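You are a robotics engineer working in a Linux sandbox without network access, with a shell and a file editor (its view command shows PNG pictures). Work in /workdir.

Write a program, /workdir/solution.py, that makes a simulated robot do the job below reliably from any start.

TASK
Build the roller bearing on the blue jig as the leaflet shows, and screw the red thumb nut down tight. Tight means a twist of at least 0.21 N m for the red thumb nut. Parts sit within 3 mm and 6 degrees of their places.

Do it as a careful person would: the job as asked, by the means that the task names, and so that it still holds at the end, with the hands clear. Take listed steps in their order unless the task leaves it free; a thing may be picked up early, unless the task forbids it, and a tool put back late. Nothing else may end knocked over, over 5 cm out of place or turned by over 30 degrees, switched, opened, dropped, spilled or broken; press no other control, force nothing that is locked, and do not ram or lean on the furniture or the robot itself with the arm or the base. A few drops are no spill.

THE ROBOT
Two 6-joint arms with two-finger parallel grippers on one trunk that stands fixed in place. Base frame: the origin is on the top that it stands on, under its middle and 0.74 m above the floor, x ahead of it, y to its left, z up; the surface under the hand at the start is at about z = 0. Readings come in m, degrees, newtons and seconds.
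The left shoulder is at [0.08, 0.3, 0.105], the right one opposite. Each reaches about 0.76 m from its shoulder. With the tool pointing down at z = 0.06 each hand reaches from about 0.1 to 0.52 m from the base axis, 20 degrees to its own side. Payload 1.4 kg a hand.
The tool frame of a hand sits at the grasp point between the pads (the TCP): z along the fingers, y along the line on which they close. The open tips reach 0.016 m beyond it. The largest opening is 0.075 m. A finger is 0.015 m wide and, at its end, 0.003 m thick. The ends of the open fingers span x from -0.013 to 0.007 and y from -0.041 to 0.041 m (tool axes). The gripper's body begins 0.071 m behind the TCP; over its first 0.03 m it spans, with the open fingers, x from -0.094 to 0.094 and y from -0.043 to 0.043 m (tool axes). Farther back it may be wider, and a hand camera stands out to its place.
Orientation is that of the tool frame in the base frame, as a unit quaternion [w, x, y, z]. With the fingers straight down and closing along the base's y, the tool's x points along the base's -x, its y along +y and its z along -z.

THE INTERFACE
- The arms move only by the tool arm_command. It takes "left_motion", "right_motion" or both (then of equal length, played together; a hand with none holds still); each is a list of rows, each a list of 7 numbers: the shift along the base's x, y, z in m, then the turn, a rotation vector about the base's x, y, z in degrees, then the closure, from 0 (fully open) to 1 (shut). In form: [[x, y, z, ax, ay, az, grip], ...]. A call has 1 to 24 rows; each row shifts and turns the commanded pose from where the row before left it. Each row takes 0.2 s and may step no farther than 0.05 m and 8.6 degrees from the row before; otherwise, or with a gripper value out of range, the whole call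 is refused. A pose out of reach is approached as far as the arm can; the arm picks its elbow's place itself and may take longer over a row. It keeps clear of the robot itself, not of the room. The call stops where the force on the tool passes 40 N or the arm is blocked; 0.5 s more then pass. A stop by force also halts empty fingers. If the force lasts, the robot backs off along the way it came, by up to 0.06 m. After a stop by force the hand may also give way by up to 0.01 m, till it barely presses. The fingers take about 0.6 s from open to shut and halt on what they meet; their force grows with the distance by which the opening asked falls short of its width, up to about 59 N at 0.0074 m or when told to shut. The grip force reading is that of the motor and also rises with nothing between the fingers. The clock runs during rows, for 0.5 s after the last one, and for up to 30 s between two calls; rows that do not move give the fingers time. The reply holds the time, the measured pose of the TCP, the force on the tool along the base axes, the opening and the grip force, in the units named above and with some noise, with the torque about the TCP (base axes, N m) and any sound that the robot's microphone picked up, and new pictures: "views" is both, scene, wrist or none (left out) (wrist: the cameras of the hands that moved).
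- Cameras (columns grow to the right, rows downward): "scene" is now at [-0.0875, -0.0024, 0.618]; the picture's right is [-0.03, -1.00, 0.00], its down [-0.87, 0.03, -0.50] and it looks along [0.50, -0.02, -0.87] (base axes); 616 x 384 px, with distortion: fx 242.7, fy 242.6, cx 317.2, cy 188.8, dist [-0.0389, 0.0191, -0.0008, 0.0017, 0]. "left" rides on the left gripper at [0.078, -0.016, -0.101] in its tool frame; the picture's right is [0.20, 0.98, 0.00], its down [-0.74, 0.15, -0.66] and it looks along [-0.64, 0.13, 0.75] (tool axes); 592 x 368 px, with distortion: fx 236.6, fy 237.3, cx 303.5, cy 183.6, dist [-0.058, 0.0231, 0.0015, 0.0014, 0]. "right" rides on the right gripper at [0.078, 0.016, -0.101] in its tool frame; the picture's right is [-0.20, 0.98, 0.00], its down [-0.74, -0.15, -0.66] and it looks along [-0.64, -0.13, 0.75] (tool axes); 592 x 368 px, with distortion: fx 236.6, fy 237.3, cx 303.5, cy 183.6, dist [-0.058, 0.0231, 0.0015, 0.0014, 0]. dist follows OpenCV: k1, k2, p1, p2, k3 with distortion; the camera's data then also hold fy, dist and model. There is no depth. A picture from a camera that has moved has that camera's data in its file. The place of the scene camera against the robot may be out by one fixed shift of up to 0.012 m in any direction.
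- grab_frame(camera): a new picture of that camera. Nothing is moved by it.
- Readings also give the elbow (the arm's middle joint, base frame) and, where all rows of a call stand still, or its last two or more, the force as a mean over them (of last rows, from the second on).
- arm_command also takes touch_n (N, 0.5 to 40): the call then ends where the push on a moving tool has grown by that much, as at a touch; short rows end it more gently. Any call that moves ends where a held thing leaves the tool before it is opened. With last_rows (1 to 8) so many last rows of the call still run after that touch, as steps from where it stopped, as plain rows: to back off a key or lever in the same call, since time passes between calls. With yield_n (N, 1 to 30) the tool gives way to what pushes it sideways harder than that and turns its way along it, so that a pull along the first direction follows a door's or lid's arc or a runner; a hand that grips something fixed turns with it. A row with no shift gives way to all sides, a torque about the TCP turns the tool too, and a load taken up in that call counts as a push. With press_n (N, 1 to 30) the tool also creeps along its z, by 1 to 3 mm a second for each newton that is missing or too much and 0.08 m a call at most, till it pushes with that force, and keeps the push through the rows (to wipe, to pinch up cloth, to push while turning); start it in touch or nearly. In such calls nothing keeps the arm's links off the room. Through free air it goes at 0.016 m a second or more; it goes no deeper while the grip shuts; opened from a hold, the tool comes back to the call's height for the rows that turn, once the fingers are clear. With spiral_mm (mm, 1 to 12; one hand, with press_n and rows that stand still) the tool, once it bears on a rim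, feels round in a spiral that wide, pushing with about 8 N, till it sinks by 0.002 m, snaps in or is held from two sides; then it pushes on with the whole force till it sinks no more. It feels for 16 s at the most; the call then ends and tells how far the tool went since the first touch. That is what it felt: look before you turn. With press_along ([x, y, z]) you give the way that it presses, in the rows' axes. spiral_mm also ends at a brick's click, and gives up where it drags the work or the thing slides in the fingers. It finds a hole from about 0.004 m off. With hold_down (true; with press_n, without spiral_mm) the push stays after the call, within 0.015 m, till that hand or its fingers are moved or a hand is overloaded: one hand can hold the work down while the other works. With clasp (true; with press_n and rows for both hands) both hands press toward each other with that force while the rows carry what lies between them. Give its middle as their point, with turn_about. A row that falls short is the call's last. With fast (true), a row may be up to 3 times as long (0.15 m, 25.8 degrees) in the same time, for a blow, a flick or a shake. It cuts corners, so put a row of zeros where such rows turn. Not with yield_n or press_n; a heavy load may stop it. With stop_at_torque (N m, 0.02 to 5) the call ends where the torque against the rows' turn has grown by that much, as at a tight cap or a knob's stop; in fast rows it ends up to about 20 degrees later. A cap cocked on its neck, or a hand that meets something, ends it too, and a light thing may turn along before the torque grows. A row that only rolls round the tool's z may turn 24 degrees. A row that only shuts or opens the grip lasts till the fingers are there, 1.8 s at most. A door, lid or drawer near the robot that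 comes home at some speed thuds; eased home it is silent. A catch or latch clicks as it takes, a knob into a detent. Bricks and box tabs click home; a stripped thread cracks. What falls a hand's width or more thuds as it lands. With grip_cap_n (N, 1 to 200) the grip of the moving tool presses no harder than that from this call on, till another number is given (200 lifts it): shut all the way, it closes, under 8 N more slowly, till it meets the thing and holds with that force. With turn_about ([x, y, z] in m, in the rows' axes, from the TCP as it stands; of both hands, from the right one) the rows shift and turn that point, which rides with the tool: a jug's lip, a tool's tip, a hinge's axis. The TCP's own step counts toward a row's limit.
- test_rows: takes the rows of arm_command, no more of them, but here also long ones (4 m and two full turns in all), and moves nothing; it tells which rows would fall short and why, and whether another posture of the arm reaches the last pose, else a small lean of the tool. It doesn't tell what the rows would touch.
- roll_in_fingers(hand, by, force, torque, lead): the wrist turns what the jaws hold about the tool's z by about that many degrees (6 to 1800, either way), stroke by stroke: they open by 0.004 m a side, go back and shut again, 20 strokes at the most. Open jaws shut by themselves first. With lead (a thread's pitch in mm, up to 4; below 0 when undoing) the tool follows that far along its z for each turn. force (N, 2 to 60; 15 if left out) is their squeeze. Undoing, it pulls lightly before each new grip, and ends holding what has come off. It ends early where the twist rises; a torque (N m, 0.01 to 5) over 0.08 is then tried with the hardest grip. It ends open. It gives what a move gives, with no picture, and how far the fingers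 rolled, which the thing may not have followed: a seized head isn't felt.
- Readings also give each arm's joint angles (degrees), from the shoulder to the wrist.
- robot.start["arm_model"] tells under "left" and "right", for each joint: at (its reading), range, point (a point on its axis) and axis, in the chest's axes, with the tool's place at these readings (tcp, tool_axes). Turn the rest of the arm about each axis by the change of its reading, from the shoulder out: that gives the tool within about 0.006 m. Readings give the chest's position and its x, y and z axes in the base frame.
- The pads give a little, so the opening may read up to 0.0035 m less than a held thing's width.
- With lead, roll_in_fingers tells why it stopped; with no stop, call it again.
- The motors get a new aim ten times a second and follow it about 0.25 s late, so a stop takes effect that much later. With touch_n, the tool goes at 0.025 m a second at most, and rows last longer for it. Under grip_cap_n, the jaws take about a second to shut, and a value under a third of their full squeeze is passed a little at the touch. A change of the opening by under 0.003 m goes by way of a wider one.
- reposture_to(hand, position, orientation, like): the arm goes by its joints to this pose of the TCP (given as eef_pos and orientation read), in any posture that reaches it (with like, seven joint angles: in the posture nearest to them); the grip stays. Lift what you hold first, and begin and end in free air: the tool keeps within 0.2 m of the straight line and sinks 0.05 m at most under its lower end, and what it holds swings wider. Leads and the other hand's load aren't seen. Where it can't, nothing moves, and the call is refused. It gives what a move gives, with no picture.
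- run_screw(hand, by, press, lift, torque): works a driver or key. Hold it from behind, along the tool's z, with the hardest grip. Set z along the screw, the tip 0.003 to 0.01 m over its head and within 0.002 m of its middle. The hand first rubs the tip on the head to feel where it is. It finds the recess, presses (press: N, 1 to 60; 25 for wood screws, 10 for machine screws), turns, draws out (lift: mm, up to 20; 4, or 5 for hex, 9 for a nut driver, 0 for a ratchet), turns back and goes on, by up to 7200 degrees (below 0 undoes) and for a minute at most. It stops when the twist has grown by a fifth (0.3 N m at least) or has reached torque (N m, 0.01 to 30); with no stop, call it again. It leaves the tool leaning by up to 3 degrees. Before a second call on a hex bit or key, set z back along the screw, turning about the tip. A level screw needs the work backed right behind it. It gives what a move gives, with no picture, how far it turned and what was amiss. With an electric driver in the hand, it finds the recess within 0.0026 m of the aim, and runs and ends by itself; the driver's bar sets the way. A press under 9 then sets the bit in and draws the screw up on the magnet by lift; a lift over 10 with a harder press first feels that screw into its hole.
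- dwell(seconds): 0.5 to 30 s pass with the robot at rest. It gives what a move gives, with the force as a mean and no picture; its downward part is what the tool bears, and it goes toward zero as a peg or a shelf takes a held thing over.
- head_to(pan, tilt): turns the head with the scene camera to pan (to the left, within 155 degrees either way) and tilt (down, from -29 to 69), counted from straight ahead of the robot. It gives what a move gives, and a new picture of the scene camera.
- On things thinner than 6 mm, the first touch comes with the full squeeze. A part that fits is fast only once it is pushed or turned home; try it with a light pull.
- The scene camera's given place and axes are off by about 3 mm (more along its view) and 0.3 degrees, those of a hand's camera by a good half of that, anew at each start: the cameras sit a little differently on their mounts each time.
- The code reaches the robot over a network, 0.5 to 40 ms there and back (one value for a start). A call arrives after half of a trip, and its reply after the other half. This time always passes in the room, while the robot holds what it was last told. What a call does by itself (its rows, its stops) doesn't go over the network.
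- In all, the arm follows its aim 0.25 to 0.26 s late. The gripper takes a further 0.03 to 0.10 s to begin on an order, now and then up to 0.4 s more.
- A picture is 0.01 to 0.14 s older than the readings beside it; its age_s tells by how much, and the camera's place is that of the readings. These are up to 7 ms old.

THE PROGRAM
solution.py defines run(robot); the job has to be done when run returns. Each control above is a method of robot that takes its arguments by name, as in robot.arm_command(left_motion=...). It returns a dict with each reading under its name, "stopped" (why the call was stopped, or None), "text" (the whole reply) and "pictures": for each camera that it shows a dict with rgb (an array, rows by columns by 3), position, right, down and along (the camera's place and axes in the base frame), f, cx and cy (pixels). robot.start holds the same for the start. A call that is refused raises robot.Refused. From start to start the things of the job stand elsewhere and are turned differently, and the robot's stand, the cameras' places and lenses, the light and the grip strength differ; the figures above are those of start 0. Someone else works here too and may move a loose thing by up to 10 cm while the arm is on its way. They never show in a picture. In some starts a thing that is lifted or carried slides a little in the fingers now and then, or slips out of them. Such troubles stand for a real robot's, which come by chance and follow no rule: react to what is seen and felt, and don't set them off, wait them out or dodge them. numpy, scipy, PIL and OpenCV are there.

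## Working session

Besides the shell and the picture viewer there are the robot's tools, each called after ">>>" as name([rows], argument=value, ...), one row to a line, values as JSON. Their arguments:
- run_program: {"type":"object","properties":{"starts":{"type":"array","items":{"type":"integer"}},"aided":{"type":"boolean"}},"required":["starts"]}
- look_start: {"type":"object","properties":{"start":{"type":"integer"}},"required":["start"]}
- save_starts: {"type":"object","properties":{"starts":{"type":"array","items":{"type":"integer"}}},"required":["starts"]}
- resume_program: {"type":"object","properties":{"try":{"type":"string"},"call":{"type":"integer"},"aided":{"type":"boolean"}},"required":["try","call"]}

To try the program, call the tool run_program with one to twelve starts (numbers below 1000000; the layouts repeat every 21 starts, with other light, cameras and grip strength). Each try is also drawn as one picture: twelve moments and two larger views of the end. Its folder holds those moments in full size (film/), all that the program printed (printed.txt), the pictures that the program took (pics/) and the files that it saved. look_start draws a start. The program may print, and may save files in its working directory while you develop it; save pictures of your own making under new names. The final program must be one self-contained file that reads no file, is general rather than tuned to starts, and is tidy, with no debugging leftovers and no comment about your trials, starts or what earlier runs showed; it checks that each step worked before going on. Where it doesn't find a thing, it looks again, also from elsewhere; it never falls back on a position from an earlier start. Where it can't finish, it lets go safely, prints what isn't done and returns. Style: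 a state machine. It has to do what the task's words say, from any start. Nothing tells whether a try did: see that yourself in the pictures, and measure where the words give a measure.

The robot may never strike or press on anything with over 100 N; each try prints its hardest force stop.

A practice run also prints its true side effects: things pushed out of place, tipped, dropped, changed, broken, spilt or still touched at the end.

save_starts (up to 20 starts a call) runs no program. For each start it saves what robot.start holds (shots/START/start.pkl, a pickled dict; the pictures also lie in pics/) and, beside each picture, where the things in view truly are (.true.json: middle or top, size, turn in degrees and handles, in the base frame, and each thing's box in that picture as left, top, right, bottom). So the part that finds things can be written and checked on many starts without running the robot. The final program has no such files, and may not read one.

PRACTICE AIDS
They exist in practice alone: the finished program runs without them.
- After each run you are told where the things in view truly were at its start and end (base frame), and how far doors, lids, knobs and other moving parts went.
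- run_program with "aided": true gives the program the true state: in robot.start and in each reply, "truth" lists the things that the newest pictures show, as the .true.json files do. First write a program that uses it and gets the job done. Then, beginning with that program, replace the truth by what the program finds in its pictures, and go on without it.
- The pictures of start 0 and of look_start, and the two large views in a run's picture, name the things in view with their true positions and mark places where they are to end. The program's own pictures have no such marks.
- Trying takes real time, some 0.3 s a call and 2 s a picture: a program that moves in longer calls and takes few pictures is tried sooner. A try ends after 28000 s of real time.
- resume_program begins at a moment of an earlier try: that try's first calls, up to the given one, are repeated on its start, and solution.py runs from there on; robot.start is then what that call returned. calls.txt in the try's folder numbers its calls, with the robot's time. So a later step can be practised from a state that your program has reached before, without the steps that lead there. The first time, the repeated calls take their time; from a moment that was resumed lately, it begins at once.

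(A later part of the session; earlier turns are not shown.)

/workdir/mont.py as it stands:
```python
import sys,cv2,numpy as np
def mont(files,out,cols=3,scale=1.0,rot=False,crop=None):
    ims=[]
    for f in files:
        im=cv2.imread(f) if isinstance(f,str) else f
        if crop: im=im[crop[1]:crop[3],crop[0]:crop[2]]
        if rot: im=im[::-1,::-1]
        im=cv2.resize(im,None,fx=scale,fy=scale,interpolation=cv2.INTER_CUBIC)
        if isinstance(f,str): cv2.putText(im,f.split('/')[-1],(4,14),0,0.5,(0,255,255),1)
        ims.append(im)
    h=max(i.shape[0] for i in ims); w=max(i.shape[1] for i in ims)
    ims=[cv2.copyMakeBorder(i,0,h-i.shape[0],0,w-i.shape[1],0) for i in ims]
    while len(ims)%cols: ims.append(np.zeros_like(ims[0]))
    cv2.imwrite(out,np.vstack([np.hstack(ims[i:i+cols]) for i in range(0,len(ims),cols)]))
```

```bash
cd /workdir; cat src/j_parts.py src/k_hand.py src/l_bench.py
```

```text
# --------------------------------------------------------------------------
# The loose parts
# --------------------------------------------------------------------------


@dataclass(eq=False)
class Kind:
    """A kind of part.  Lengths are given in mm."""

    name: str
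    shape: object   # its outline, see fit_outline
    cue: object     # its colour against the bench
    mass: float
    size: tuple     # radius and height
    face: tuple     # bore, radius and height of the flat ring by which it is spotted
    beside: tuple   # radii between which the bench shows around that ring
    pinch: tuple    # where the fingertips hold it: ahead of its axis, beside it, above its foot
    widths: tuple   # the opening on the way to it, the least and the most when it is held
    levels: tuple   # its foot above the jig's plate: where it enters, is let go, and is seated
    turn: float = 0.0   # after what turn it looks the same; 0 if it is round
    close: object = None   # its outline from close by, if that differs

    def __post_init__(self):
        for name in ("size", "face", "beside", "pinch", "widths", "levels"):
            setattr(self, name, np.array(getattr(self, name)) * MM)
        self.close = self.close or self.shape
        self.radius, self.height = self.size
        self.core = self.radius if self.face[0] else 7.5 * MM
        self.tube = (max(self.face[0] - 1 * MM, 0.0), self.radius, 0.0, self.height)
        self.entry, self.release, self.seat = self.levels + PLATE_TOP


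INNER = Kind("inner ring", inner_ring_shape, STEEL, 0.29, (32.5, 31), (23, 28.5, 31), (35, 42),
             (0, 0, 11.5), (75, 53, 60), (44.5, 0, 0))
CAGE = Kind("cage", cage_shape, BRASS, 0.15, (41.5, 27), (32, 43, 12), (54, 62),
            (27.4, 0, 9), (75, 57, 67), (5, 0, 0), POCKET_STEP)
ROLLER = Kind("roller", roller_shape, STEEL, 0.035, (7.5, 25), (0, 6, 25), (11, 17),
              (0, 0, 15.5), (32, 10, 16), (28, 17.5, 5), close=held_roller_shape)
OUTER = Kind("outer ring", outer_ring_shape, STEEL, 0.47, (50, 36), (45, 49.5, 36), (53, 59),
             (0, 47.2, 20), (26, 1.5, 8), (30, 12, 0))
ANGLE = Kind("angle ring", angle_ring_shape, STEEL, 0.14, (32.5, 14), (23, 30, 12), (36, 43),
             (0, 0, 6.8), (75, 50, 66), (44.5, 31, 31))
DISC = Kind("clamp disc", disc_shape, BLACK, 0.17, (27, 10), (6, 23, 8), (32, 38),
            (0, 0, 2.2), (72, 48, 55), (69, 45, 45), close=close_disc_shape)
NUT = Kind("thumb nut", nut_shape, RED, 0.03, (15, 16), (5, 14, 12), (24, 30),
           (0, 0, 3.5), (50, 26, 34), (69, 60, 55), close=close_nut_shape)
FALLEN = Kind("fallen roller", fallen_roller_shape, BRIGHT, 0.035, (14, 15), (0, 7, 13), (17, 23),
              (0, 0, 2), (36, 10, 27), (0, 0, 0), np.pi)
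KINDS = (OUTER, CAGE, INNER, ANGLE, DISC, NUT, ROLLER)
ROLLERS = (ROLLER, FALLEN)


class Part:
    """A part as it was last seen; pose is that of the middle of its foot."""

    def __init__(self, kind, pose, merit=1.0):
        self.kind, self.pose, self.merit, self.brought = kind, pose, merit, False


def spot(view, kind, middle, half, level):
    """The places on a level, best first, where the colours in a view suggest a kind of part."""
    plan = Plan(view, level + kind.face[2], middle, half)
    shade = plan.rgb @ kind.cue
    inside, beside = plan.ring(*kind.face[:2]), plan.ring(*kind.beside)
    shares = [plan.total(1, kernel) for kernel in (inside, beside)]
    score = (plan.mean(shade, inside, 0.01) - plan.mean(shade, beside, 0.01)) * (np.minimum(*shares) > 0.4)
    if not level:
        score *= ramp(plan.mean(plan.bench(), beside, 0.01), 0.15, 0.45)
    return [place + UP * level for place, _ in plan.peaks(score, 0.04, max(kind.radius / 2, 0.012), 40)]


def fit_part(view, kind, place, search=4 * MM):
    """The best fit of a part that stands near place."""
    pose = Pose(place)
    if kind.turn:
        shifts = grid_shifts(search + 2 * MM, 1.5 * MM)
        pose = max((Pose(place, rot_z(turn)) for turn in np.arange(0, kind.turn, 5 * DEG)),
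                   key=lambda p: match_scores(view, kind.shape(p.to_local(view.pose.p)).moved(p), shifts).max())
    depth = 1.5 * MM if kind.radius > 0.02 else 0.1 * MM
    spread = np.array([8 * MM, 8 * MM, depth, 0.005, 0.005, 0.1 if kind.turn else 1e-4])
    return fit_outline(view, kind.shape, pose, spread, search, reaches=(2.5, 2, 2), slack=1.1 * MM)


def identify(view, kind, place, search=4 * MM, expected=False):
    """The part of a kind that a view shows near place, or None."""
    fit = fit_part(view, kind, place, search)
    if fit.support > (0.6 if expected else 0.85 if kind in ROLLERS else 0.72) and fit.count >= (24 if kind is FALLEN else 14):
        return Part(kind, upright(fit.pose, place[2]), fit.support * min(1, fit.count / 24) * (0.9 if place[2] else 1))
    return None


def recognise(view, part):
    """A known part as a view shows it, or None; a roller may turn out to lie, or to stand."""
    found = [identify(view, part.kind, part.pose.p, 10 * MM, expected=True)]
    if part.kind in ROLLERS and not (found[0] and found[0].merit > 0.95):
        found.append(identify(view, FALLEN if part.kind is ROLLER else ROLLER, part.pose.p, 12 * MM))
    return max(filter(None, found), key=lambda again: again.merit, default=None)


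def find_parts(view, kinds, middle, half, ground, level=0.0):
    """The parts of these kinds that a view shows on a level around middle.

    ground(place) gives the level on which a part can stand there, or None.
    """
    found = []
    for kind in kinds:
        places = [place for place in spot(view, kind, middle, half, level) if ground(place) == level]
        if kind in ROLLERS:
            places = [place for place in places if all(flat_distance(place, big.pose.p) > big.kind.radius + 0.012
                                                       for big in found if big.kind not in ROLLERS)]
        found += filter(None, (identify(view, kind, place) for place in places[:{ROLLER: 20, FALLEN: 8}.get(kind, 3)]))
    return distinct(found)


def distinct(parts):
    """Of parts that would stand in the same place, the one that was seen best."""
    kept = []
    for part in sorted(parts, key=lambda p: (p.kind in ROLLERS, -p.merit)):
        if all(flat_distance(part.pose.p, other.pose.p) > part.kind.core + other.kind.core - 1.5 * MM for other in kept):
            kept.append(part)
    return kept


# --------------------------------------------------------------------------
# A hand with its camera and what it holds
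# --------------------------------------------------------------------------

PAD = np.array([0.0, 0.0, 11 * MM])
MOUNT_DOUBT = np.array([1.7 * MM] * 3 + [0.17 * DEG] * 3)
WRIST_RESERVE = 1.2 * DEG
SWUNG = [1, 3, 4]


def grip_pose(pinch, pitch):
    """The pose of the tool whose fingertips are at pinch."""
    R = tool_axes(0.0, pitch)
    lowest = ((finger_blocks(0.0)[0] - PAD) @ R.T)[:, 2].min()
    return Pose(pinch - UP * lowest - R @ PAD, R)


def part_points(kind):
    return np.vstack([circle_edge(r, z, STEEL, 12).points for r, z in
                      ((kind.radius, 0), (kind.radius / 2, 0), (kind.radius, kind.height))])


class Hand:
    """An arm, its camera and the part in its fingers.

    bias moves the calibrated pose of the tool to where the last picture put it;
    held is the pose of the part in the tool's frame.
    """

    def __init__(self, robot, name):
        self.name, self.arm = name, Arm(robot, name)
        self.told_mount = forward(name, self.arm.q).inv() @ View(robot.start["pictures"][name]).told
        self.eye = Eye(name, self.told_mount)
        self.bias, self.mounts, self.bench_colour = Pose(), [], BENCH_GREEN
        self.part = self.held = self.width = None

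    @property
    def tool(self):
        return self.bias @ self.eye.tool(*self.arm.state)

    @property
    def part_pose(self):
        return self.tool @ self.held

    @property
    def tip_level(self):
        return self.tool.to_world(np.vstack(finger_blocks(self.arm.opening)))[:, 2].min()

    def grips(self, kind):
        """Whether the fingers stand as they do on a part of this kind."""
        return kind.widths[1] < self.arm.opening < kind.widths[2]

    def hold(self, part, held):
        self.part, self.held = part, held
        self.arm.load = (part.kind.mass, held.to_world(UP * part.kind.height / 2)) if part else NO_LOAD

    def points(self, opening=None):
        points = hand_points(self.arm.opening if opening is None else opening)
        return np.vstack([points, self.held.to_world(part_points(self.part.kind))]) if self.part else points

    def view(self):
        """The picture that came with the last move."""
        view = View(self.arm.reply["pictures"][self.name], self.eye.camera(self.arm.state))
        colour = view.bench_colour()
        self.bench_colour = self.bench_colour if colour is None else colour
        hide_hand(view, self.eye.tool(*self.arm.state), self.arm.opening)
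        return view.balance(self.bench_colour)

    def check_mount(self):
        """Measure the camera's seat on the hand by the open fingers in its picture."""
        view, fingers = self.view(), finger_shape(self.arm.opening)
        view.pose, view.hidden = self.told_mount, view.hidden * 0
        fit = fit_outline(view, lambda eye: fingers, Pose(), MOUNT_DOUBT, pivot=view.pose.p, reaches=(6, 4, 2.5, 1.5, 1.5))
        if fit.support > 0.85:
            self.mounts.append(self.told_mount.twist_to(fit.pose.inv() @ self.told_mount))
            self.eye.first_mount = self.told_mount.nudged(np.median(self.mounts, axis=0))

    def measure_held(self, view):
        """Measure the part in the fingers anew, and tell whether it was made out.

        A ring may have slid down between the pads; a roller is too small to tell that from a shift.
        """
        tool, kind, fits = self.tool, self.part.kind, []
        small = kind is ROLLER
        for slide in (0,) if small else (0, 3, 6, 9):
            doubt = np.array([1 if slide else 0.5, 0.5, 0.3 if small else 1,
                              2 if kind is OUTER else 0.2, 3 if slide else 0.3 if small else 1, 0.2]) * np.repeat([MM, DEG], 3)
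            fit = fit_outline(view, kind.close, self.part_pose.shifted(-UP * slide * MM), np.kron(np.eye(2), tool.R) * doubt,
                              pivot=tool.to_world(PAD))
            fits.append((fit.support - 0.1 * (slide > 0), fit.pose))
        support, pose = max(fits, key=lambda fit: fit[0])
        if support > (0.7 if small else 0.55):
            self.held = tool.inv() @ pose
        return support > 0.47

    def posture(self, tool, exact=True):
        """The posture that puts the tool at a pose; None if the arm cannot take it."""
        if exact:
            q = self.eye.posture(self.bias.inv() @ tool, 0, self.arm.load)
        else:
            q = inverse(self.name, tool)
            q = None if q is None else q - self.eye.x[:6]
        return q if joint_room(q) > (0 if exact else WRIST_RESERVE) else None

    def raised(self, tool, height, exact=True):
        """The posture with the tool so much higher, leaning outward if the wrist needs that."""
        pad = Pose(tool.to_world(PAD))
        across = unit(np.cross(pad.p - arm_base(self.name), UP))
        for lean in np.arange(0, 0.01 + abs(height) * 0.3 / MM, 1.5) * DEG:
            for sign in (1, -1):
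                q = self.posture(pad.nudged(np.r_[UP * height, across * lean * sign]) @ pad.inv() @ tool, exact)
                if joint_room(q) > min(WRIST_RESERVE, height * 0.1 * DEG / MM):
                    return q
        return None

    def shaft(self, tool, heights, pace=GENTLE):
        """Legs along the vertical through a pose of the tool, by way of these heights above it."""
        heights = [h for a, b in zip(heights, heights[1:]) for h in np.linspace(a, b, 2 + int(abs(b - a) / 0.019))[1:]]
        legs = [(self.raised(tool, height), pace) for height in heights]
        if any(q is None for q, _ in legs):
            raise Setback(f"the {self.name} arm cannot go straight up or down there")
        return legs

    def lift(self, height):
        """Legs that lift the tool: straight up if the arm can, else by the shoulder alone."""
        try:
            return self.shaft(self.tool, [0.0, max(height, 1 * MM)])
        except Setback:
            links = self.arm.links
            return [(links + np.eye(6)[1] * height / joint_twists(self.name, links, self.tool.p)[2, 1], GENTLE)]

    def swung(self, point, goal):
        """Turns of shoulder and wrist that bring a point that rides on the tool to goal."""
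        links, turn = self.arm.links, np.zeros(6)
        start = self.eye.tool(links, 0, self.arm.load)
        local = self.tool.to_local(point)
        for _ in range(3):
            now = self.eye.tool(links + turn, 0, self.arm.load).to_world(local)
            slope = joint_twists(self.name, links + turn, now)[:3, SWUNG]
            turn[SWUNG] += np.linalg.solve(slope, goal - point - (now - start.to_world(local)))
        return turn

    def trim(self, point, goal, tolerances):
        """Bring a point to goal by shoulder, wrist pitch and wrist yaw, each within its tolerance in m.

        Returns how far the wrist had to move it.
        """
        turn, limits = self.swung(point, goal), np.full(6, np.inf)
        levers = np.linalg.norm(joint_twists(self.name, self.arm.q, point)[:3, SWUNG], axis=0)
        limits[SWUNG] = tolerances / levers
        if joint_room(self.arm.links + turn) < -1 * DEG or np.abs(turn[3:]).max() > 4 * DEG:
            raise Setback(f"the {self.name} hand is too far off its place")
        self.arm.trim(self.arm.links + turn, limits)
        return np.linalg.norm((turn[SWUNG] * levers)[1:])


# --------------------------------------------------------------------------
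# What is known of the bench
# --------------------------------------------------------------------------

ROUGH_SIGHT = np.array([0.02] * 3 + [0.06] * 3)
FINE_SIGHT = np.array([3 * MM] * 3 + [1 * DEG] * 3)
NEARBY = 0.12
BEARING = (0.0, 46 * MM, PLATE_TOP, 46 * MM)
POCKET_ORDER = (0, 6, 3, 9, 1, 7, 4, 10, 2, 8, 5, 11)
STEPS = (INNER, CAGE) + (ROLLER,) * POCKETS + (OUTER, ANGLE, DISC, NUT)


class Bench:
    """The jig, the tray, the leaflet, the loose parts and those that are built in.

    The poses of the built parts are given in the jig's frame.
    """

    def __init__(self, jig, tray, leaflet, eyes):
        self.marks = [Mark(jig, jig_shape)] + ([Mark(tray, tray_shape)] if tray else [])
        self.leaflet, self.head = leaflet, HeadEye()
        self.calibration = Calibration(eyes + [self.head] + self.marks)
        self.loose, self.built, self.last_loss = [], [], jig.p

    @property
    def jig(self):
        return self.marks[0].pose

    @property
    def next_kind(self):
        return STEPS[len(self.built)] if len(self.built) < len(STEPS) else None

    def seat(self, kind):
        """Where the next part of a kind belongs, in the jig's frame."""
        place = self.built[:2][-1].pose.p if kind in (CAGE, OUTER) else np.zeros(3)
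        if kind is ROLLER:
            place = self.built[1].pose.to_world(heading(POCKET_ORDER[len(self.built) - 2] * POCKET_STEP) * (PITCH_RADIUS + 0.2 * MM))
        return np.array([place[0], place[1], kind.seat])

    def entry(self, kind):
        """Where the next part of a kind enters its place, in the base frame."""
        return self.jig.to_world(self.seat(kind) * [1, 1, 0] + UP * kind.entry)

    def pocket_rim(self, offsets):
        """How high above its entry a roller lands at these offsets from it: on the inner ring or on the prongs."""
        outward = offsets @ unit((self.entry(ROLLER) - self.jig.p) * [1, 1, 0])
        return PLATE_TOP - ROLLER.entry + np.where(outward < -1.1 * MM, INNER.height, CAGE_TOP)

    def standing(self):
        """Every part with its pose in the base frame."""
        return [(part, part.pose) for part in self.loose] + [(part, self.jig @ part.pose) for part in self.built]

    def covers(self, without=None):
        return [(pose, part.kind.tube) for part, pose in self.standing() if part is not without]

    def ground(self, place):
        """The level on which a loose part would stand at a place; None where none can."""
        ahead, aside, _ = self.leaflet.to_local(place)
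        on_robot = any((np.abs(place - arm_base(hand))[:2] < [0.045, 0.107]).all() for hand in SIDE)
        if (on_robot or np.linalg.norm(place) < TRUNK_FOOT or flat_distance(place, self.jig.p) < CAGE.radius + 4 * MM
                or (ahead > 0 and abs(aside) < LEAFLET_HALF * (1 + 4 * ahead))):
            return None
        inside = max((half - np.abs(mark.pose.to_local(place)[:2])).min() for mark, half in zip(self.marks, (PLATE_HALF, TRAY_HALF)))
        return PLATE_TOP if inside > 0 else 0.0 if inside < -4 * MM else None

    def space(self, fine=False, without=None, floor=-0.01):
        """The obstacles: all the parts (without the one to be taken) if fine, else a level above them."""
        space = Space(floor if fine else CLUTTER_TOP)
        space.add_leaflet(self.leaflet, 0.01)
        if fine:
            for mark, half in zip(self.marks, (PLATE_HALF, TRAY_HALF)):
                space.add_slab(mark.pose, half, PLATE_TOP)
            for tube in (POST, STUD):
                space.add_column(self.jig.p, tube[1], tube[3])
            if without and self.built:
                space.add_column(self.jig.p, PITCH_RADIUS + ROLLER.radius, INNER.seat + INNER.height)
            for part in self.loose:
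                if part.kind is FALLEN and part is not without:
                    space.add_capsule(*part.pose.to_world(block((-6 * MM, 6 * MM), [0], [ROLLER.radius])), 9 * MM)
                elif part is not without:
                    space.add_column(part.pose.p, part.kind.radius, part.pose.p[2] + part.kind.height)
        else:
            space.add_column(self.jig.p, OUTER.radius, OUTER.seat + OUTER.height)
            space.add_column(self.jig.p, INNER.radius, DISC.seat + DISC.height)
            space.add_column(self.jig.p, NUT.radius, STUD[3])
        return space

    def sight(self, eye, state, view, covers=(), rough=False):
        """Check a camera against the jig and the tray, and set the view's pose right."""
        covers, on_jig = self.covers() + list(covers), None
        for mark in self.marks[::-1]:
            near = [cover for cover in covers if flat_distance(cover[0].p, mark.pose.p) < 0.2]
            fit = (fit_outline(view, mark.shape, mark.pose, ROUGH_SIGHT, 0.035, covers=near, reaches=(8, 5, 3, 2, 1.5, 1.5)) if rough
                   else fit_outline(view, mark.shape, mark.pose, FINE_SIGHT, covers=near, reaches=(4, 2, 1.5, 1.5)))
            if fit.support > 0.8 and fit.count > (50 if rough else 30):
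                on_jig = self.calibration.add(eye, state, mark, view, fit)
        view.pose = on_jig or eye.camera(state)

    def in_plain_sight(self, view, part):
        rim = circle_edge(part.kind.radius, part.kind.height, STEEL, 12).points + part.pose.p
        return view.shows(view.project(rim), 4).all() and not any(
            behind(pose.to_local(rim), pose.to_local(view.pose.p), tube).any() for pose, tube in self.covers(part))

    def refresh(self, view, middle, half=NEARBY):
        """Bring the loose parts around middle up to date with a view; returns the known ones in it."""
        seen = []
        for part in [part for part in self.loose if flat_distance(part.pose.p, middle) < half]:
            again = recognise(view, part)
            if again:
                part.kind, part.pose, part.merit = again.kind, again.pose, max(again.merit, part.merit)
                seen.append(part)
            elif self.in_plain_sight(view, part):
                self.forget(part)
                self.last_loss = part.pose.p
            elif part.kind in ROLLERS:
                part.merit = 0.0

        def ground(place):
            taken = any(flat_distance(place, part.pose.p) < part.kind.core + 6 * MM for part in self.loose if part.merit)
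            hidden = behind((place + UP * 0.02 - self.jig.p)[None], view.pose.p - self.jig.p, BEARING)[0]
            return None if taken or hidden else self.ground(place)

        kinds = self.wanted() + [FALLEN] * (ROLLER in self.wanted())
        self.add(find_parts(view, kinds, middle, (half, half), ground))
        self.add(find_parts(view, [kind for kind in kinds if kind.radius < 0.02], middle, (half, half), ground, PLATE_TOP))
        return seen

    def forget(self, part):
        self.loose = [other for other in self.loose if other is not part]

    def watch_built(self, view, covers):
        """Follow the small shifts on the jig of what the next part has to fit: the inner ring, then the cage."""
        if 0 < len(self.built) <= 2 + POCKETS:
            part = self.built[:2][-1]
            shape = partial(filled_cage_shape, POCKET_ORDER[:len(self.built) - 2]) if part.kind is CAGE else part.kind.shape
            covers = covers + [(self.jig, POST), (self.jig, STUD)] + [(self.jig @ self.built[0].pose, INNER.tube)] * (part.kind is CAGE)
            spread = np.array([1 * MM, 1 * MM, 0.1 * MM, 1e-3, 1e-3, 2 * DEG if part.kind.turn else 1e-4])
            fit = fit_outline(view, shape, self.jig @ part.pose, spread, covers=covers, reaches=(4, 2.5, 1.5, 1.5))
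            if fit.support > 0.5 and fit.count > 25:
                part.pose = upright(self.jig.inv() @ fit.pose, part.pose.p[2])

    def seated(self, view, kind):
        """The pose on the jig of the next part, if a view shows it in its place."""
        pose = self.jig @ Pose(self.seat(kind))
        spread = np.array([1 * MM, 1 * MM, 0.2 * MM, 1e-3, 1e-3, 3 * DEG if kind.turn else 1e-4])
        covers = [(self.jig, tube) for tube in (POST, STUD) if tube[3] > kind.seat + kind.height]
        shape = kind.shape if kind is ROLLER else kind.close
        fit = fit_outline(view, shape, pose, spread, covers=covers, reaches=(4, 2.5, 1.5, 1.5), slack=0.7 * MM)
        if fit.support > 0.7 and fit.count >= 12 and flat_distance(fit.pose.p, pose.p) < 1.8 * MM:
            return upright(self.jig.inv() @ fit.pose, kind.seat)
        return None

    def wanted(self):
        return [kind for kind in KINDS if kind in STEPS[len(self.built):]]

    def add(self, parts):
        """Take in newly seen parts; there is but one of each kind, except for the rollers."""
        for part in parts:
            rivals = [other for other in self.loose if other.kind is part.kind and part.kind not in ROLLERS]
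            if all(part.merit > min(other.merit, 0.9) for other in rivals):
                self.loose = [other for other in self.loose if other not in rivals] + [part]
        self.loose = distinct(self.loose)
```

```bash
cd /workdir; cat src/m_plan.py; cat exp/hook.py; cat dev.py
```

```text
# --------------------------------------------------------------------------
# Choosing hands, grips and places
# --------------------------------------------------------------------------

CARRY_LEVEL = CLUTTER_TOP + 0.015
OVER_STUD = STUD[3] + 0.012
YAWS = np.arange(0, 360, 15) * DEG
PITCHES = np.array([0, 5, -5, 10, -10, 15, -15, 22, -22, 30, -30, 40, 50]) * DEG
PITCH_COST, DETOUR_COST = 1 / (8 * DEG), 2.0
LET_GO = 6 * MM
STRETCHED = -33 * DEG
STROKE_STEP = 8 * DEG


def park_posture(name):
    swing = SIDE[name] * 100 * DEG
    return inverse(name, Pose(arm_base(name) * [1, 1, 0] + heading(swing) * 0.28 + UP * 0.15, tool_axes(swing, 10 * DEG)))


@dataclass(eq=False)
class Stand:
    """Where a hand takes or leaves a part: the part's pose, and the posture high above."""

    pose: Pose
    above: np.ndarray
    cost: float


@dataclass(eq=False)
class Move:
    """A part's way: direct to the jig, or else to a better place on the bench."""

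    hand: Hand
    part: Part
    grip: Pose
    pick: Stand
    cost: float
    direct: bool = True


def cheapest(options):
    return min(filter(None, options), key=lambda option: option.cost, default=None)


def best_stand(hand, space, poses, grip, opening, rise, least, dislike=lambda pose: 0.0):
    """Of the poses of a part held by grip, the one that the hand serves best; None if none."""
    options, points = [], hand_points(opening)
    for pose in poses:
        q = hand.posture(pose @ grip, exact=False)
        if q is not None:
            cramped, stretched = max(0.0, 1 - joint_room(q) / (6 * DEG)), max(0.0, STRETCHED - q[2]) / (8 * DEG)
            options.append((0.1 * q[5] ** 2 + 0.3 * cramped + stretched + dislike(pose), pose, q))
    best = None
    for cost, pose, q in sorted(options, key=lambda option: option[0]):
        if best and cost > best.cost:
            break
        tool = pose @ grip
        gap = space.gap(tool.to_world(points) + UP * np.array([0, 0.012, 0.03])[:, None, None]).min()
        cost += 2 * max(0.0, 1 - gap / (2.5 * least))
        if gap > least and (best is None or cost < best.cost):
            above = hand.raised(tool, rise, exact=False)
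            if above is not None and space.room(hand.name, [q, above], points[points[:, 2] < -0.06]) > 0.01:
                best = Stand(pose, above, cost)
    return best


def yaws_of(kind, yaw):
    return yaw + np.arange(0, 2 * np.pi - 0.01, kind.turn) if kind.turn else YAWS


def grips_of(kind):
    """(cost, grip) of the ways to hold a part.

    A fallen roller is taken aslant, to be stood up; if it is hemmed in, it is
    first taken from above, by its side or by its ends, to a free place.
    """
    if kind is FALLEN:
        return ([(cost, grip_pose(kind.pinch, pitch * DEG)) for cost, pitch in ((0, -35), (0, 40), (2, -29), (2, 33))]
                + [(12 + abs(pitch) * PITCH_COST + ahead, Pose(R=rot_z(turn)) @ grip_pose(kind.pinch + [ahead * MM, 0, 0], pitch))
                   for pitch in PITCHES[:9] for turn in (0, np.pi / 2) for ahead in (0, 4)])
    return [(abs(pitch) * PITCH_COST, grip_pose(kind.pinch * [1, side, 1], pitch))
            for pitch in PITCHES for side in ((1, -1) if kind.pinch[1] else (1,))]


def resting_poses(kind, grip, place):
    """The poses in which a part may be left at a place; a fallen roller held aslant then all but stands."""
    leans = [Pose()]
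    if kind is FALLEN and abs(grip.R[0, 2]) > np.sin(25.5 * DEG):
        turns = np.sign(grip.R[0, 2]) * np.array([80, 73]) * DEG
        leans = [Pose(UP * (ROLLER.height / 2 * abs(np.sin(a)) + ROLLER.radius * np.cos(a)), rot_y(a)) @ Pose(-UP * ROLLER.radius)
                 for a in turns]
    return [Pose(place, rot_z(yaw)) @ lean for lean in leans for yaw in YAWS]


def viewing_posture(hand, place, yaw, lean, tilt, distance):
    """The posture in which a hand's camera looks at a place; the angles, in degrees, count from the way out to it."""
    out = unit((place - arm_base(hand.name)) * [1, 1, 0])
    R = rot_vec((np.cross(out, UP) * lean + out * tilt) * DEG) @ tool_axes(np.arctan2(out[1], out[0]) + yaw * DEG)
    q = inverse(hand.name, Pose(place - R @ hand.eye.mount.to_world(UP * distance), R))
    return q if joint_room(q) > 3 * DEG else None


class Planner:
    """Works out how the parts get from the bench to the jig."""

    def __init__(self, bench, hands):
        self.bench, self.hands = bench, hands

    @property
    def builder(self):
        return min(self.hands, key=lambda hand: flat_distance(arm_base(hand.name), self.bench.jig.p))

    def other(self, hand):
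        return next(other for other in self.hands if other is not hand)

    def space(self, hand, fine=False, without=None):
        """The obstacles for a hand; it works among the parts only while the other is parked."""
        space, other = self.bench.space(fine, without), self.other(hand)
        space.add_arm(other.name, park_posture(other.name) if fine else other.arm.q)
        return space

    def taking(self, hand, part, pose, grip, near=None):
        """The stand for taking a part that is at pose, turned about like near if that is given."""
        yaws = yaws_of(part.kind, pose.yaw)
        yaws = yaws if near is None else [min(yaws, key=lambda yaw: abs(wrap(yaw - near.yaw)))]
        return best_stand(hand, self.space(hand, True, part), [Pose(pose.p, rot_z(yaw)) for yaw in yaws], grip,
                          part.kind.widths[0], CARRY_LEVEL, 1.5 * MM if near or pose.p[2] else 3 * MM)

    def stroke(self, hand, grip):
        """The longest run of yaws, clockwise, through which a hand can turn the nut with a grip."""
        space, points, jig = self.space(hand, True), hand_points(NUT.widths[0]), self.bench.jig.p
        out, runs = jig - arm_base(hand.name), [[]]
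        for yaw in np.arctan2(out[1], out[0]) + np.arange(16, -17, -1) * STROKE_STEP:
            postures = [hand.posture(Pose(jig + UP * level, rot_z(yaw)) @ grip, exact=False) for level in (NUT.seat, NUT.release)]
            if all(q is not None and q[2] > 1.5 * STRETCHED for q in postures) and space.room(hand.name, postures[:1], points) > 8 * MM:
                runs[-1].append(yaw)
            else:
                runs.append([])
        return max(runs, key=len)

    def entering(self, hand, kind, grip):
        """The stand for building a part in; its pose is the one at which the part enters."""
        jig, place = self.bench.jig, self.bench.entry(kind)
        out = unit((place - jig.p) * [1, 1, 0]) * (kind is ROLLER)
        yaws, cost = yaws_of(kind, jig.yaw), 0.0
        if kind is NUT:
            stroke = self.stroke(hand, grip)
            yaws, cost = stroke[:len(stroke) // 2], 30 / (len(stroke) + 1)
        return best_stand(hand, self.space(hand, True), [Pose(place, rot_z(yaw)) for yaw in yaws], grip,
                          kind.widths[2] + LET_GO, OVER_STUD - kind.entry, 1.5 * MM,
                          lambda pose: cost + 0.4 * (out @ out - pose.R[:, 0] @ out))

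    def touching(self, hand, point):
        """The stand, with its grip, at which the shut fingertips touch a point on the jig."""
        space, poses = self.space(hand, True), [Pose(point, rot_z(yaw)) for yaw in YAWS]
        for pitch in PITCHES:
            grip = grip_pose(np.zeros(3), pitch)
            stand = best_stand(hand, space, poses, grip, 0.0, max(OVER_STUD - point[2], 0.015), 1.5 * MM)
            if stand:
                return stand, grip
        raise Setback(f"the {hand.name} fingertips cannot get at the work")

    def entries(self, kind):
        """(cost, hand, grip) of the ways to build a part in, cheapest first."""
        found = []
        for hand in self.hands:
            for cost, grip in grips_of(kind):
                stand = self.entering(hand, kind, grip)
                found += [(cost + stand.cost, hand, grip)] if stand else []
        return sorted(found, key=lambda entry: entry[0])

    def direct(self, entries, parts, limit, pose=None):
        """The cheapest move, under limit, of one of the parts straight to the jig."""
        best = None
        for cost, hand, grip in entries:
            for part in parts:
                pick = cost < limit and self.taking(hand, part, pose or part.pose, grip)
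                if pick and cost + pick.cost < limit:
                    best = Move(hand, part, grip, pick, cost + pick.cost)
                    limit = best.cost - 0.1
        return best

    def free_room(self, part, places):
        """How much room is left around a part that stands at each of the places."""
        space = self.bench.space(True, part, floor=-1.0)
        for name in SIDE:
            space.add_column(arm_base(name), 0.12, 0.1)
        space.add_leaflet(self.bench.leaflet, 0.07)
        return space.gap(places * [1, 1, 0] + UP * 4 * MM) - part.kind.radius

    def leaving(self, hand, part, grip):
        """The stand at which a hand leaves a part on the bench, where the builder gets it with ease."""
        places = block(np.arange(0.12, 0.56, 0.015), np.arange(-0.6, 0.6, 0.015), [0.0])
        room = self.free_room(part, places)
        reach, own, way = (np.hypot(*(places - p)[:, :2].T) for p in (arm_base(self.builder.name), arm_base(hand.name), part.pose.p))
        costs = np.maximum(0, 1 - room / 0.04) * 2 + ((reach - 0.3) / 0.17) ** 4 + way
        order = [k for k in np.argsort(costs) if room[k] > 0.02 and 0.18 < reach[k] < 0.48 and own[k] < 0.7]
        space, failed = self.space(hand, True, part), []
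        for k in order:
            if all(flat_distance(places[k], place) > 0.025 for place in failed):
                stand = best_stand(hand, space, resting_poses(part.kind, grip, places[k]), grip,
                                   part.kind.widths[2] + LET_GO, CARRY_LEVEL, 3 * MM)
                if stand:
                    return Stand(stand.pose, stand.above, stand.cost + costs[k] - way[k])
                failed.append(places[k])
        return None

    def relay(self, part, hands):
        """The cheapest move of a part to a place from which it goes to the jig with ease."""
        best = None
        for hand in hands:
            for cost, grip in grips_of(part.kind):
                pick = (best is None or cost / 4 < best.cost) and self.taking(hand, part, part.pose, grip)
                stand = pick and self.leaving(hand, part, grip)
                if stand:
                    best = cheapest([best, Move(hand, part, grip, pick, cost / 4 + pick.cost + stand.cost, False)])
        return best

    def next_move(self, busy, loose):
        """The next move of one of the loose parts; the hand that is busy brings over what it can before it makes way."""
        kind = self.bench.next_kind
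        parts = [part for part in loose if part.kind is kind]
        entries = self.entries(kind)
        if not entries:
            return None
        limit = entries[0][0] + DETOUR_COST
        mine = self.direct([entry for entry in entries if entry[1] is busy], parts, limit)
        if mine:
            return mine
        stranded = [part for part in parts if not part.brought and not self.direct(entries, [part], limit)]
        if busy is not self.builder:
            for part in stranded:
                move = self.relay(part, [busy])
                if move and (move.cost < 2 or len(stranded) == len(parts)):
                    return move
        stranded += [part for part in loose if part.kind is FALLEN and kind is ROLLER]
        return (self.direct(entries, parts, limit) or next(filter(None, (self.relay(part, self.hands) for part in stranded)), None)
                or self.direct(entries, parts, np.inf))

    def sighting_postures(self, hand, count):
        """Postures from which the hand's camera sees the marks, chosen to tell most about the arm."""
        space, points, options = self.space(hand), hand_points(FULL_OPENING), []
        for mark in self.bench.marks:
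            for *angles, distance in product((-90, -45, 0, 45, 90), (0, 25), (-12, 12), (0.2, 0.29)):
                q = viewing_posture(hand, mark.pose.p, *angles, distance)
                if q is not None and space.room(hand.name, [q], points) > 0.025:
                    slope = hand.eye.slopes((q, np.zeros(6), NO_LOAD), mark.pose.p)[0] * Eye.DOUBT
                    options.append((q, slope / np.repeat([2 * MM * distance / 0.2, 0.5 * DEG], 3)[:, None]))
        known, chosen = np.eye(len(Eye.DOUBT)), []
        while options and len(chosen) < count:
            q, slope = options.pop(np.argmax([np.linalg.slogdet(known + s.T @ s)[1] for _, s in options]))
            known += slope.T @ slope
            chosen.append(q)
        return sorted(chosen, key=lambda q: q[5])

    def outlooks(self, start):
        """(hand, posture, place) from which the hands' cameras look at the jig from all sides and over all of the bench.

        Those near start come first.
        """
        jig, space, points, options = self.bench.jig.p, self.bench.space(), hand_points(FULL_OPENING), []
        targets = [(jig, yaw) for yaw in (-90, 0, 90)] + [(start * [1, 1, 0], 0)]
        targets += [(place, (-40, 40)[k % 2]) for k, place in enumerate(block(np.arange(0.1, 0.8, 0.16), np.arange(-0.64, 0.7, 0.16), [0.0]))]
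        for place, yaw in targets:
            hands = sorted(self.hands, key=lambda hand: flat_distance(arm_base(hand.name), place) - 0.1 * (hand is self.builder))
            ways = ((hand, viewing_posture(hand, place, yaw, lean, 0, distance))
                    for hand in hands for lean, distance in ((0, 0.26), (-15, 0.24), (15, 0.36)))
            options += islice(((hand, q, place) for hand, q in ways if q is not None and space.room(hand.name, [q], points) > 0.025), 1)
        order = [(self.builder, None, start)]
        while options:
            hand, _, last = order[-1]
            costs = [flat_distance(place, start) + flat_distance(place, last) + 0.3 * (other is not hand) for other, _, place in options]
            order.append(options.pop(np.argmin(costs)))
        return order[1:]


# ======================= development hook (not part of the final program) =======================
import io, os, pickle, sys, time, traceback
np.set_printoptions(precision=2, suppress=True, linewidth=200)
_G = globals()
_LOG = open('trace.txt', 'w')
_S = {'calls': 0, 'robot': None, 'job': None, 'views': 0, 'reply': None, 'fits': [], 'state': ''}
def log(*a):
    r = _S['reply']; print(f"[{_S['calls']:3d} {r['time_s'] if r else 0:6.1f}]", *a, file=_LOG, flush=True)
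class _Pk(pickle.Pickler):
    def persistent_id(self, o):
        if o is _S['robot']: return 'robot'
        if isinstance(o, (type, type(log), Kind)):
            for k, v in _G.items():
                if v is o and getattr(o, '__module__', __name__) == __name__: return k
        if isinstance(o, dict) and 'pictures' in o and o is not _S['reply']: return ('small', {k: v for k, v in o.items() if k not in ('pictures', 'truth', 'text')})
class _Up(pickle.Unpickler):
    def persistent_load(self, k): return _S['robot'] if k == 'robot' else k[1] if isinstance(k, tuple) else _G[k]
class _Robot:
    def __init__(self, r): self._r = r; self.start = r.start; self.Refused = r.Refused
    def __getattr__(self, name):
        f = getattr(self._r, name)
        def call(*a, **k):
            t = time.time(); r = f(*a, **k); _S['calls'] += 1
            if 'time_s' in r: _S['reply'] = r
            h = k.get('hand') or ('left' if 'left_motion' in k else 'right' if 'right_motion' in k else None)
            if h and h + '_eef_pos' in r:
                log('   ', name, h, len(k.get(h + '_motion', [])), 'p', np.array(r[h + '_eef_pos']) * 1e3, 'w %.1f' % (r[h + '_gripper_width'] * 1e3), 'F', r[h + '_ft_force'], 'T', r[h + '_ft_torque'][2],
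                    *(['STOP', r['stopped']] if r.get('stopped') else []), *[(x, r[x]) for x in r if 'sound' in x or 'heard' in x], '%.1fs' % (time.time() - t))
            else: log('   ', name, k)
            return r
        return call
def _wrap(cls, name, after=None, before=None):
    f = getattr(cls, name) if cls else _G[name]
    def g(*a, **k):
        b = before(*a, **k) if before else None
        r = f(*a, **k)
        if after: after(r, b, *a, **k)
        return r
    g.__name__ = name
    setattr(cls, name, g) if cls else _G.__setitem__(name, g)
def _fit(r, b, view, shape, pose, *a, **k):
    who = sys._getframe(2).f_code.co_name
    if who == 'check_mount' and _S['calls']: return
    if who in ('fit_part', 'find_slab', 'find_leaflet') and not (who == 'fit_part' and sys._getframe(3).f_code.co_name == 'refresh' and _S['job'].move and flat_distance(pose.p, _S['job'].move.part.pose.p) < 0.005): return
    d = pose.twist_to(r.pose); nm = getattr(shape, '__name__', 'filled_cage')
    if r.count or who != 'sight': log('      fit', who, nm, 'sup %.2f n %d' % (r.support, r.count), 'd', d[:3] * 1e3, d[3:] / DEG)
    view.__dict__.setdefault('fits', []).append((who, nm, pose, r.pose, view.pose, r.support))
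def _flush():
    for n, view, extra in _S['fits']:
        with open(f'view{n:03d}.pkl', 'wb') as f:
            d = {k: v for k, v in view.__dict__.items() if k not in ('raw', 'rgb', 'hidden')}
            d['raw8'] = cv2.imencode('.png', (view.raw * 255).round().astype(np.uint8))[1]; d['hid8'] = cv2.imencode('.png', view.hidden)[1]
            d['gain'] = view.rgb.sum((0, 1)) / view.raw.sum((0, 1)); d.update(extra); _Pk(f).dump(d)
    _S['fits'] = []
def _look(view, b, job, *a, **k):
    h = job.hand; n = _S['calls']; _flush()
    _S['fits'].append((n, view, dict(hand=h.name, state=h.arm.state, tool=h.tool, held=h.held, kind=h.part and h.part.kind, jig=job.bench.jig, opening=h.arm.opening, phase=_S['state'],
                                     built=[(p.kind, p.pose) for p in job.bench.built], truth=_S['reply'].get('truth'))))
    m = h.eye.tool(*h.arm.state).twist_to(h.tool); log('      look bias', m[:3] * 1e3, m[3:] / DEG)
def _swung(r, b, hand, point, goal):
    log('      swung', r[[1, 3, 4]] / DEG, 'part-goal', (point - goal) * 1e3, *(['tilt', hand.part_pose.R[:2, 2] / DEG] if hand.part else []), 'q', hand.arm.q / DEG)
def _follow(r, b, arm, legs, *a, **k):
    with open('follow.pkl', 'ab') as f: pickle.dump((_S['state'], arm.name, r, arm.q, arm.load, arm.learnt, k.get('settle', a[1] if len(a) > 1 else 1), legs[-1][1], arm.lead(*r)), f)
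    log('      miss', (arm.links - legs[-1][0]) / DEG, 'mm', (forward(arm.name, arm.links).p - forward(arm.name, legs[-1][0]).p) * 1e3)
def _trim(r, b, arm, links, tol): log('      trim miss', ((arm.links - links) / DEG)[[1, 3, 4]])
def _move(m, b, *a):
    log('   move', m and (m.hand.name, m.part.kind.name, m.part.pose.p * 1e3, 'pitch %.0f' % (np.arcsin(m.grip.R[0, 2]) / DEG), 'cost %.2f' % m.cost, 'q', m.pick.above / DEG, 'direct', m.direct), 'cpu %.1f' % (time.process_time() - b))
def _hold(r, b, hand, part, held):
    if part: log('      held', held.p * 1e3, held.R[:, 2] / DEG, 'vs plan', (held @ _S['job'].move.grip).p * 1e3)
_wrap(None, 'fit_outline', _fit); _wrap(Job, 'look', _look); _wrap(Hand, 'swung', _swung); _wrap(Arm, 'follow', _follow); _wrap(Arm, 'trim', _trim)
_wrap(Planner, 'next_move', _move, lambda *a: time.process_time()); _wrap(Hand, 'hold', _hold)
def _state(name):
    f = getattr(Job, name)
    def g(self):
        _flush(); _S['state'] = name; b = self.bench
        log('==', name, len(b.built) if b else '', *([[(p.kind.name[:3], *(p.pose.p[:2] * 1e3).round().astype(int).tolist()) for p in b.loose]] if b and _S.get('last') == 'survey' else []))
        if name == 'choose' and b.built: log('   built', [(p.kind.name[:3], p.pose.p[:2] * 1e3, round(p.pose.yaw / DEG, 1)) for p in b.built[:2]], 'jig', b.jig.p * 1e3, round(b.jig.yaw / DEG, 1))
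        _S['last'] = name
        if name in SAVE:
            with open(f"job{_S['calls']:03d}.pkl", 'wb') as fh: _Pk(fh).dump((self, name, _S['calls']))
        if STOP and STOP(self, name) or not RESUME and _S['reply']['time_s'] > 1350: log('hook stop'); return None
        return f(self)
    g.__name__ = name; setattr(Job, name, g)
_src = open(__file__).read() if '__file__' in _G else ''
for _n in STATES: _state(_n)
_print = print
def print(*a, **k):
    if 'file' not in k: log('PRINT', *a)
    _print(*a, **k)
def run(robot):
    _S['robot'] = robot = _Robot(robot); _S['reply'] = robot.start
    try:
        if RESUME:
            job, name, _S['calls'] = _Up(open(RESUME, 'rb')).load()
            if 'PATCH' in _G: PATCH(job)
            name = RESUME_STATE or name
        else: job, name = Job(robot), 'begin'
        _S['job'] = job; job.run(getattr(job, name))
    except Exception:
        log(traceback.format_exc()); _print(traceback.format_exc()[-900:])
    _flush(); log('end'); _print('calls', _S['calls'], 'built', len(_S['job'].bench.built))
from scipy.optimize import least_squares
import glob,pickle,json,sys,time
exec(''.join(open(f).read() for f in sorted(glob.glob('/workdir/src/*.py'))))
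np.set_printoptions(precision=4,suppress=True,linewidth=200)
from mont import mont
def start(i): return pickle.load(open(f'/workdir/shots/{i}/start.pkl','rb'))
def truth(i,cams=('scene','left','right')):
    out={}
    for c in cams:
        for t in json.load(open(f'/workdir/shots/{i}/pics/000_{c}.true.json'))['things']: out[(t['name'],tuple(t['centre']))]=t
    return list(out.values())
def bgr(v): return np.clip(v.rgb[...,::-1]*255,0,255).astype(np.uint8)
def tool_read(r,h):
    q=r[h+'_orientation']; return Pose(r[h+'_eef_pos'],Rotation.from_quat([*q[1:],q[0]]).as_matrix())
def draw(v,edges,centre,half,out=450,label='',flip=True,gain=1.0):
    uv=v.project(np.array(centre)[None])[0]; s=out/(2*half*v.focal[0]/v.pose.to_local(np.array(centre))[2]); f=-s if flip else s
    M=np.array([[f,0,out/2-f*uv[0]],[0,f,out/2-f*uv[1]]]); b=np.clip(bgr(v)*gain,0,255).astype(np.uint8); im=cv2.warpAffine(b,M,(out,out),flags=cv2.INTER_CUBIC)
    cols=[(0,0,255),(255,0,255),(0,255,255),(255,128,0)]
    for k,e in enumerate(edges):
        if e is None: continue
        pts=e.points if hasattr(e,'points') else e
        if len(pts)==0: continue
        for p in v.project(pts)@M[:,:2].T+M[:,2]: cv2.circle(im,tuple(int(t) for t in (p*8).round()),8,cols[k%4],-1,cv2.LINE_AA,3)
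    cv2.putText(im,label,(4,16),0,0.5,(0,255,255),1); return im
class _Up(pickle.Unpickler):
    def persistent_load(self,k): return None if k=='robot' else k[1] if isinstance(k,tuple) else globals()[k]
def load(f): return _Up(open(f,'rb')).load()
def lview(run,n):
    d=load(f'/workdir/runs/{run}/view{n:03d}.pkl'); v=View.__new__(View); v.__dict__.update(d)
    v.raw=cv2.imdecode(d['raw8'],1).astype(np.float32)/255; v.hidden=cv2.imdecode(d['hid8'],0); v.rgb=v.raw*d['gain'].astype(np.float32); v.n=n; v.run=run; v.__dict__.setdefault('fits',[]); return v
def views(run): return sorted(int(f[-7:-4]) for f in glob.glob(f'/workdir/runs/{run}/view*.pkl'))
def overlay(v,scale=1.0,label=''):
    im=cv2.resize(bgr(v),None,fx=scale,fy=scale,interpolation=cv2.INTER_CUBIC)
    for who,nm,p0,p1,cam,sup in v.fits:
        if nm not in globals(): continue
        e=globals()[nm](p1.to_local(cam.p)).moved(p1)
        for p in (v.project(e.points,cam)+0.5)*scale-0.5:
            if abs(p).max()<1e4: cv2.circle(im,tuple(int(t) for t in (p*8).round()),7,(0,0,255) if sup>0.7 else (255,0,255),-1,cv2.LINE_AA,3)
    im=im[::-1,::-1].copy(); cv2.putText(im,f'{v.n} {v.phase} {label}',(4,16),0,0.5,(0,255,255),1); return im
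def plot(series,w=600,h=260,label='',lim=None):
    im=np.full((h,w,3),255,np.uint8); X=np.concatenate([s[0] for s in series]); Y=np.concatenate([s[1] for s in series])
    x0,x1,y0,y1=X.min(),X.max(),*(lim or (Y.min(),Y.max()))
    for k,(x,y) in enumerate(series):
        p=np.c_[10+(np.array(x)-x0)/(x1-x0+1e-9)*(w-20),h-10-(np.array(y)-y0)/(y1-y0+1e-9)*(h-30)].astype(np.int32); c=[(0,0,255),(255,0,0),(0,150,0),(0,150,200),(150,0,150)][k%5]
        cv2.polylines(im,[p],False,c,1,cv2.LINE_AA)
        for t in p: cv2.circle(im,tuple(int(u) for u in t),2,c,-1)
    cv2.putText(im,f'{label} x {x0:.2f}..{x1:.2f} y {y0:.2f}..{y1:.2f}',(4,14),0,0.45,(0,0,0),1); cv2.rectangle(im,(0,0),(w-1,h-1),(0,0,0)); return im
def close(v,half=0.035,out=400,edges=True,centre=None,label=''):
    P=v.tool@v.held if v.held else None; E=[]
    if edges:
        for who,nm,p0,p1,cam,sup in v.fits:
            if nm in globals() and who!='sight': E.append(globals()[nm](p1.to_local(cam.p)).moved(p1))
    c=centre if centre is not None else (P.to_world(UP*v.kind.height/2) if P else v.tool.to_world(np.array([0,0,0.025])))
    return draw(v,E,c,half,out,f'{v.n} {v.phase} {label}')
def follows(run):
    f=open(f'/workdir/runs/{run}/follow.pkl','rb'); out=[]
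    while True:
        try: out.append(pickle.load(f))
        except EOFError: return out
```

```bash
cd /workdir; ls runs | tail -6; python3 sum.py 030_start107 030_start108; cat tr.sh; cat sum.py
```

```text
027_start105
027_start109
028_start109
029_start105
030_start107
030_start108
030_start107 
   [0 0s] begin@0 
 0 [0 0s] survey@0  R:a R:agc !inner ring has shifted in the fingers@28  recover@28  set_down@28  R:ag !right arm stopped: stopped in row 1 (right ha@42  recover@42  R:agc !inner ring has shifted in the fingers@48  recover@48  set_down@48  R:agc !inner ring has shifted in the fingers@55  recover@55  set_down@55  R:agcir(0.85)
 1 [72 195s] R:agcir(0.93)
 2 [93 232s] R:agcir(0.95)
 3 [103 256s] R:agcir(1.00) press@119 
 4 [122 299s] R:agcir(0.85)
 5 [132 321s] R:agcir(1.00)
 6 [143 347s] R:agcir(1.00)
 7 [160 379s] R:agcir(1.00)
 8 [171 406s] R:agcir(0.57) press@184 
 9 [187 448s] R:agcir(1.00)
10 [201 473s] R:agcir(0.83)
11 [218 507s] R:ag set_down@222  R:agcir(1.00)
12 [238 558s] R:agciiiir(0.96)
13 [266 612s] R:ag set_down@272  R:agcir(1.00)
14 [290 664s] R:ag !fingers did not get down beside the outer rin@292  recover@292  R:agc !outer ring has shifted in the fingers@300  recover@300  set_down@300  R:agc !outer ring has shifted in the fingers@307  recover@307  set_down@307  R:agc !outer ring has shifted in the fingers@315  recover@315  set_down@315  R:agciiir(0.96)
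15 [341 773s] R:agcir(0.85)
16 [360 805s] R:agcir(0.98)
17 [373 831s] R:agcissssssssssr(0.57) press@456 
18 [462 1073s] finish@462  !The bearing is built and the thumb nut is tig@463 
030_start108 
   [0 0s] begin@0 
 0 [0 0s] survey@0  L:agcir(0.94)
 1 [27 94s] L:agcir(0.94)
 2 [34 116s] L:agcir(1.00)
 3 [50 144s] L:agcir(0.83)
 4 [65 173s] L:agcir(0.58) press@78 
 5 [81 213s] L:agcir(1.00)
 6 [101 247s] L:agcir(1.00)
 7 [128 292s] L:agcir(1.00)
 8 [160 342s] L:ag !left arm stopped: left hand out of reach, app@162  recover@162  L:a !left arm stopped: left hand out of reach, app@165  recover@165  L:ag !left arm stopped: left hand out of reach, app@169  recover@169  R:agcir(0.96)
 9 [198 447s] R:agcir(1.00)
10 [208 471s] R:ag set_down@211  R:ag set_down@223  R:ag set_down@230  L:agcir(0.92)
11 [255 583s] L:agcir(1.00)
12 [278 622s] L:agcir(1.00)
13 [291 649s] L:ag !left arm stopped: left hand out of reach, app@293  recover@293  L:ag !left arm stopped: left hand out of reach, app@297  recover@297  search@299  survey@299  L:ag !left arm stopped: left hand out of reach, app@307  recover@307  L:ag !left arm stopped: left hand out of reach, app@311  recover@311  !left arm stopped: left hand out of reach, app@313  recover@313  !left arm stopped: left hand out of reach, app@315  recover@315  !left arm stopped: left hand out of reach, app@317  recover@317  !left arm stopped: left hand out of reach, app@319  recover@319  !left arm stopped: left hand out of reach, app@321  recover@321  !left arm stopped: left hand out of reach, app@323  recover@323  search@325  search@326  search@327  search@328  L:a search@330  search@331  search@332  search@333  search@334  search@335  search@336  search@337  search@338  search@339  search@340  search@343  search@344  search@345  search@346  search@347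  search@348  search@349  search@350  R:a search@352  search@353  search@354  search@355  search@356  search@357  R:a search@363  search@365  search@366  search@367  search@368  search@369  search@370  search@371  search@372  survey@372  L:ag !left arm stopped: left hand out of reach, app@379  give_up@379  !Not done: roller, outer ring, angle ring, cla@383 
#!/bin/bash
# tr.sh RUN : condensed trace
grep -v "miss \|fit sight\|look bias\|swung\|left 3 p\|right 3 p\|watch_built" runs/$1/trace.txt
"""python3 sum.py RUN... : one line per built part"""
import re,sys
for run in sys.argv[1:]:
    out=[];last=None
    for l in open(f'/workdir/runs/{run}/trace.txt'):
        m=re.match(r'\[\s*(\d+)\s+([\d.]+)\] (.*)',l)
        if not m: continue
        n,t,s=m.groups(); w=s.split()
        if w[0]=='==':
            k=w[2] if len(w)>2 else ''
            if k!=last: out.append(f'\n{k:>2} [{n} {float(t):.0f}s]'); last=k
            c={'choose':'','approach':'a','grasp':'g','carry':'c','line_up':'','insert':'i','release':'r','inspect':'','screw':'s','regrip':''}.get(w[1],f' {w[1]}@{n} ')
            out.append(c)
        elif w[0]=='move' and w[1]!='None': out.append(' '+w[1][2].upper()+('f' if 'fallen' in s else '')+':')
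        elif w[0]=='PRINT': out.append(f' !{s[6:].replace("Setback: the ","")[:45]}@{n} ')
        elif w[:2]==['fit','seated']: out.append('('+w[4]+')')
    print(run,''.join(out))
```

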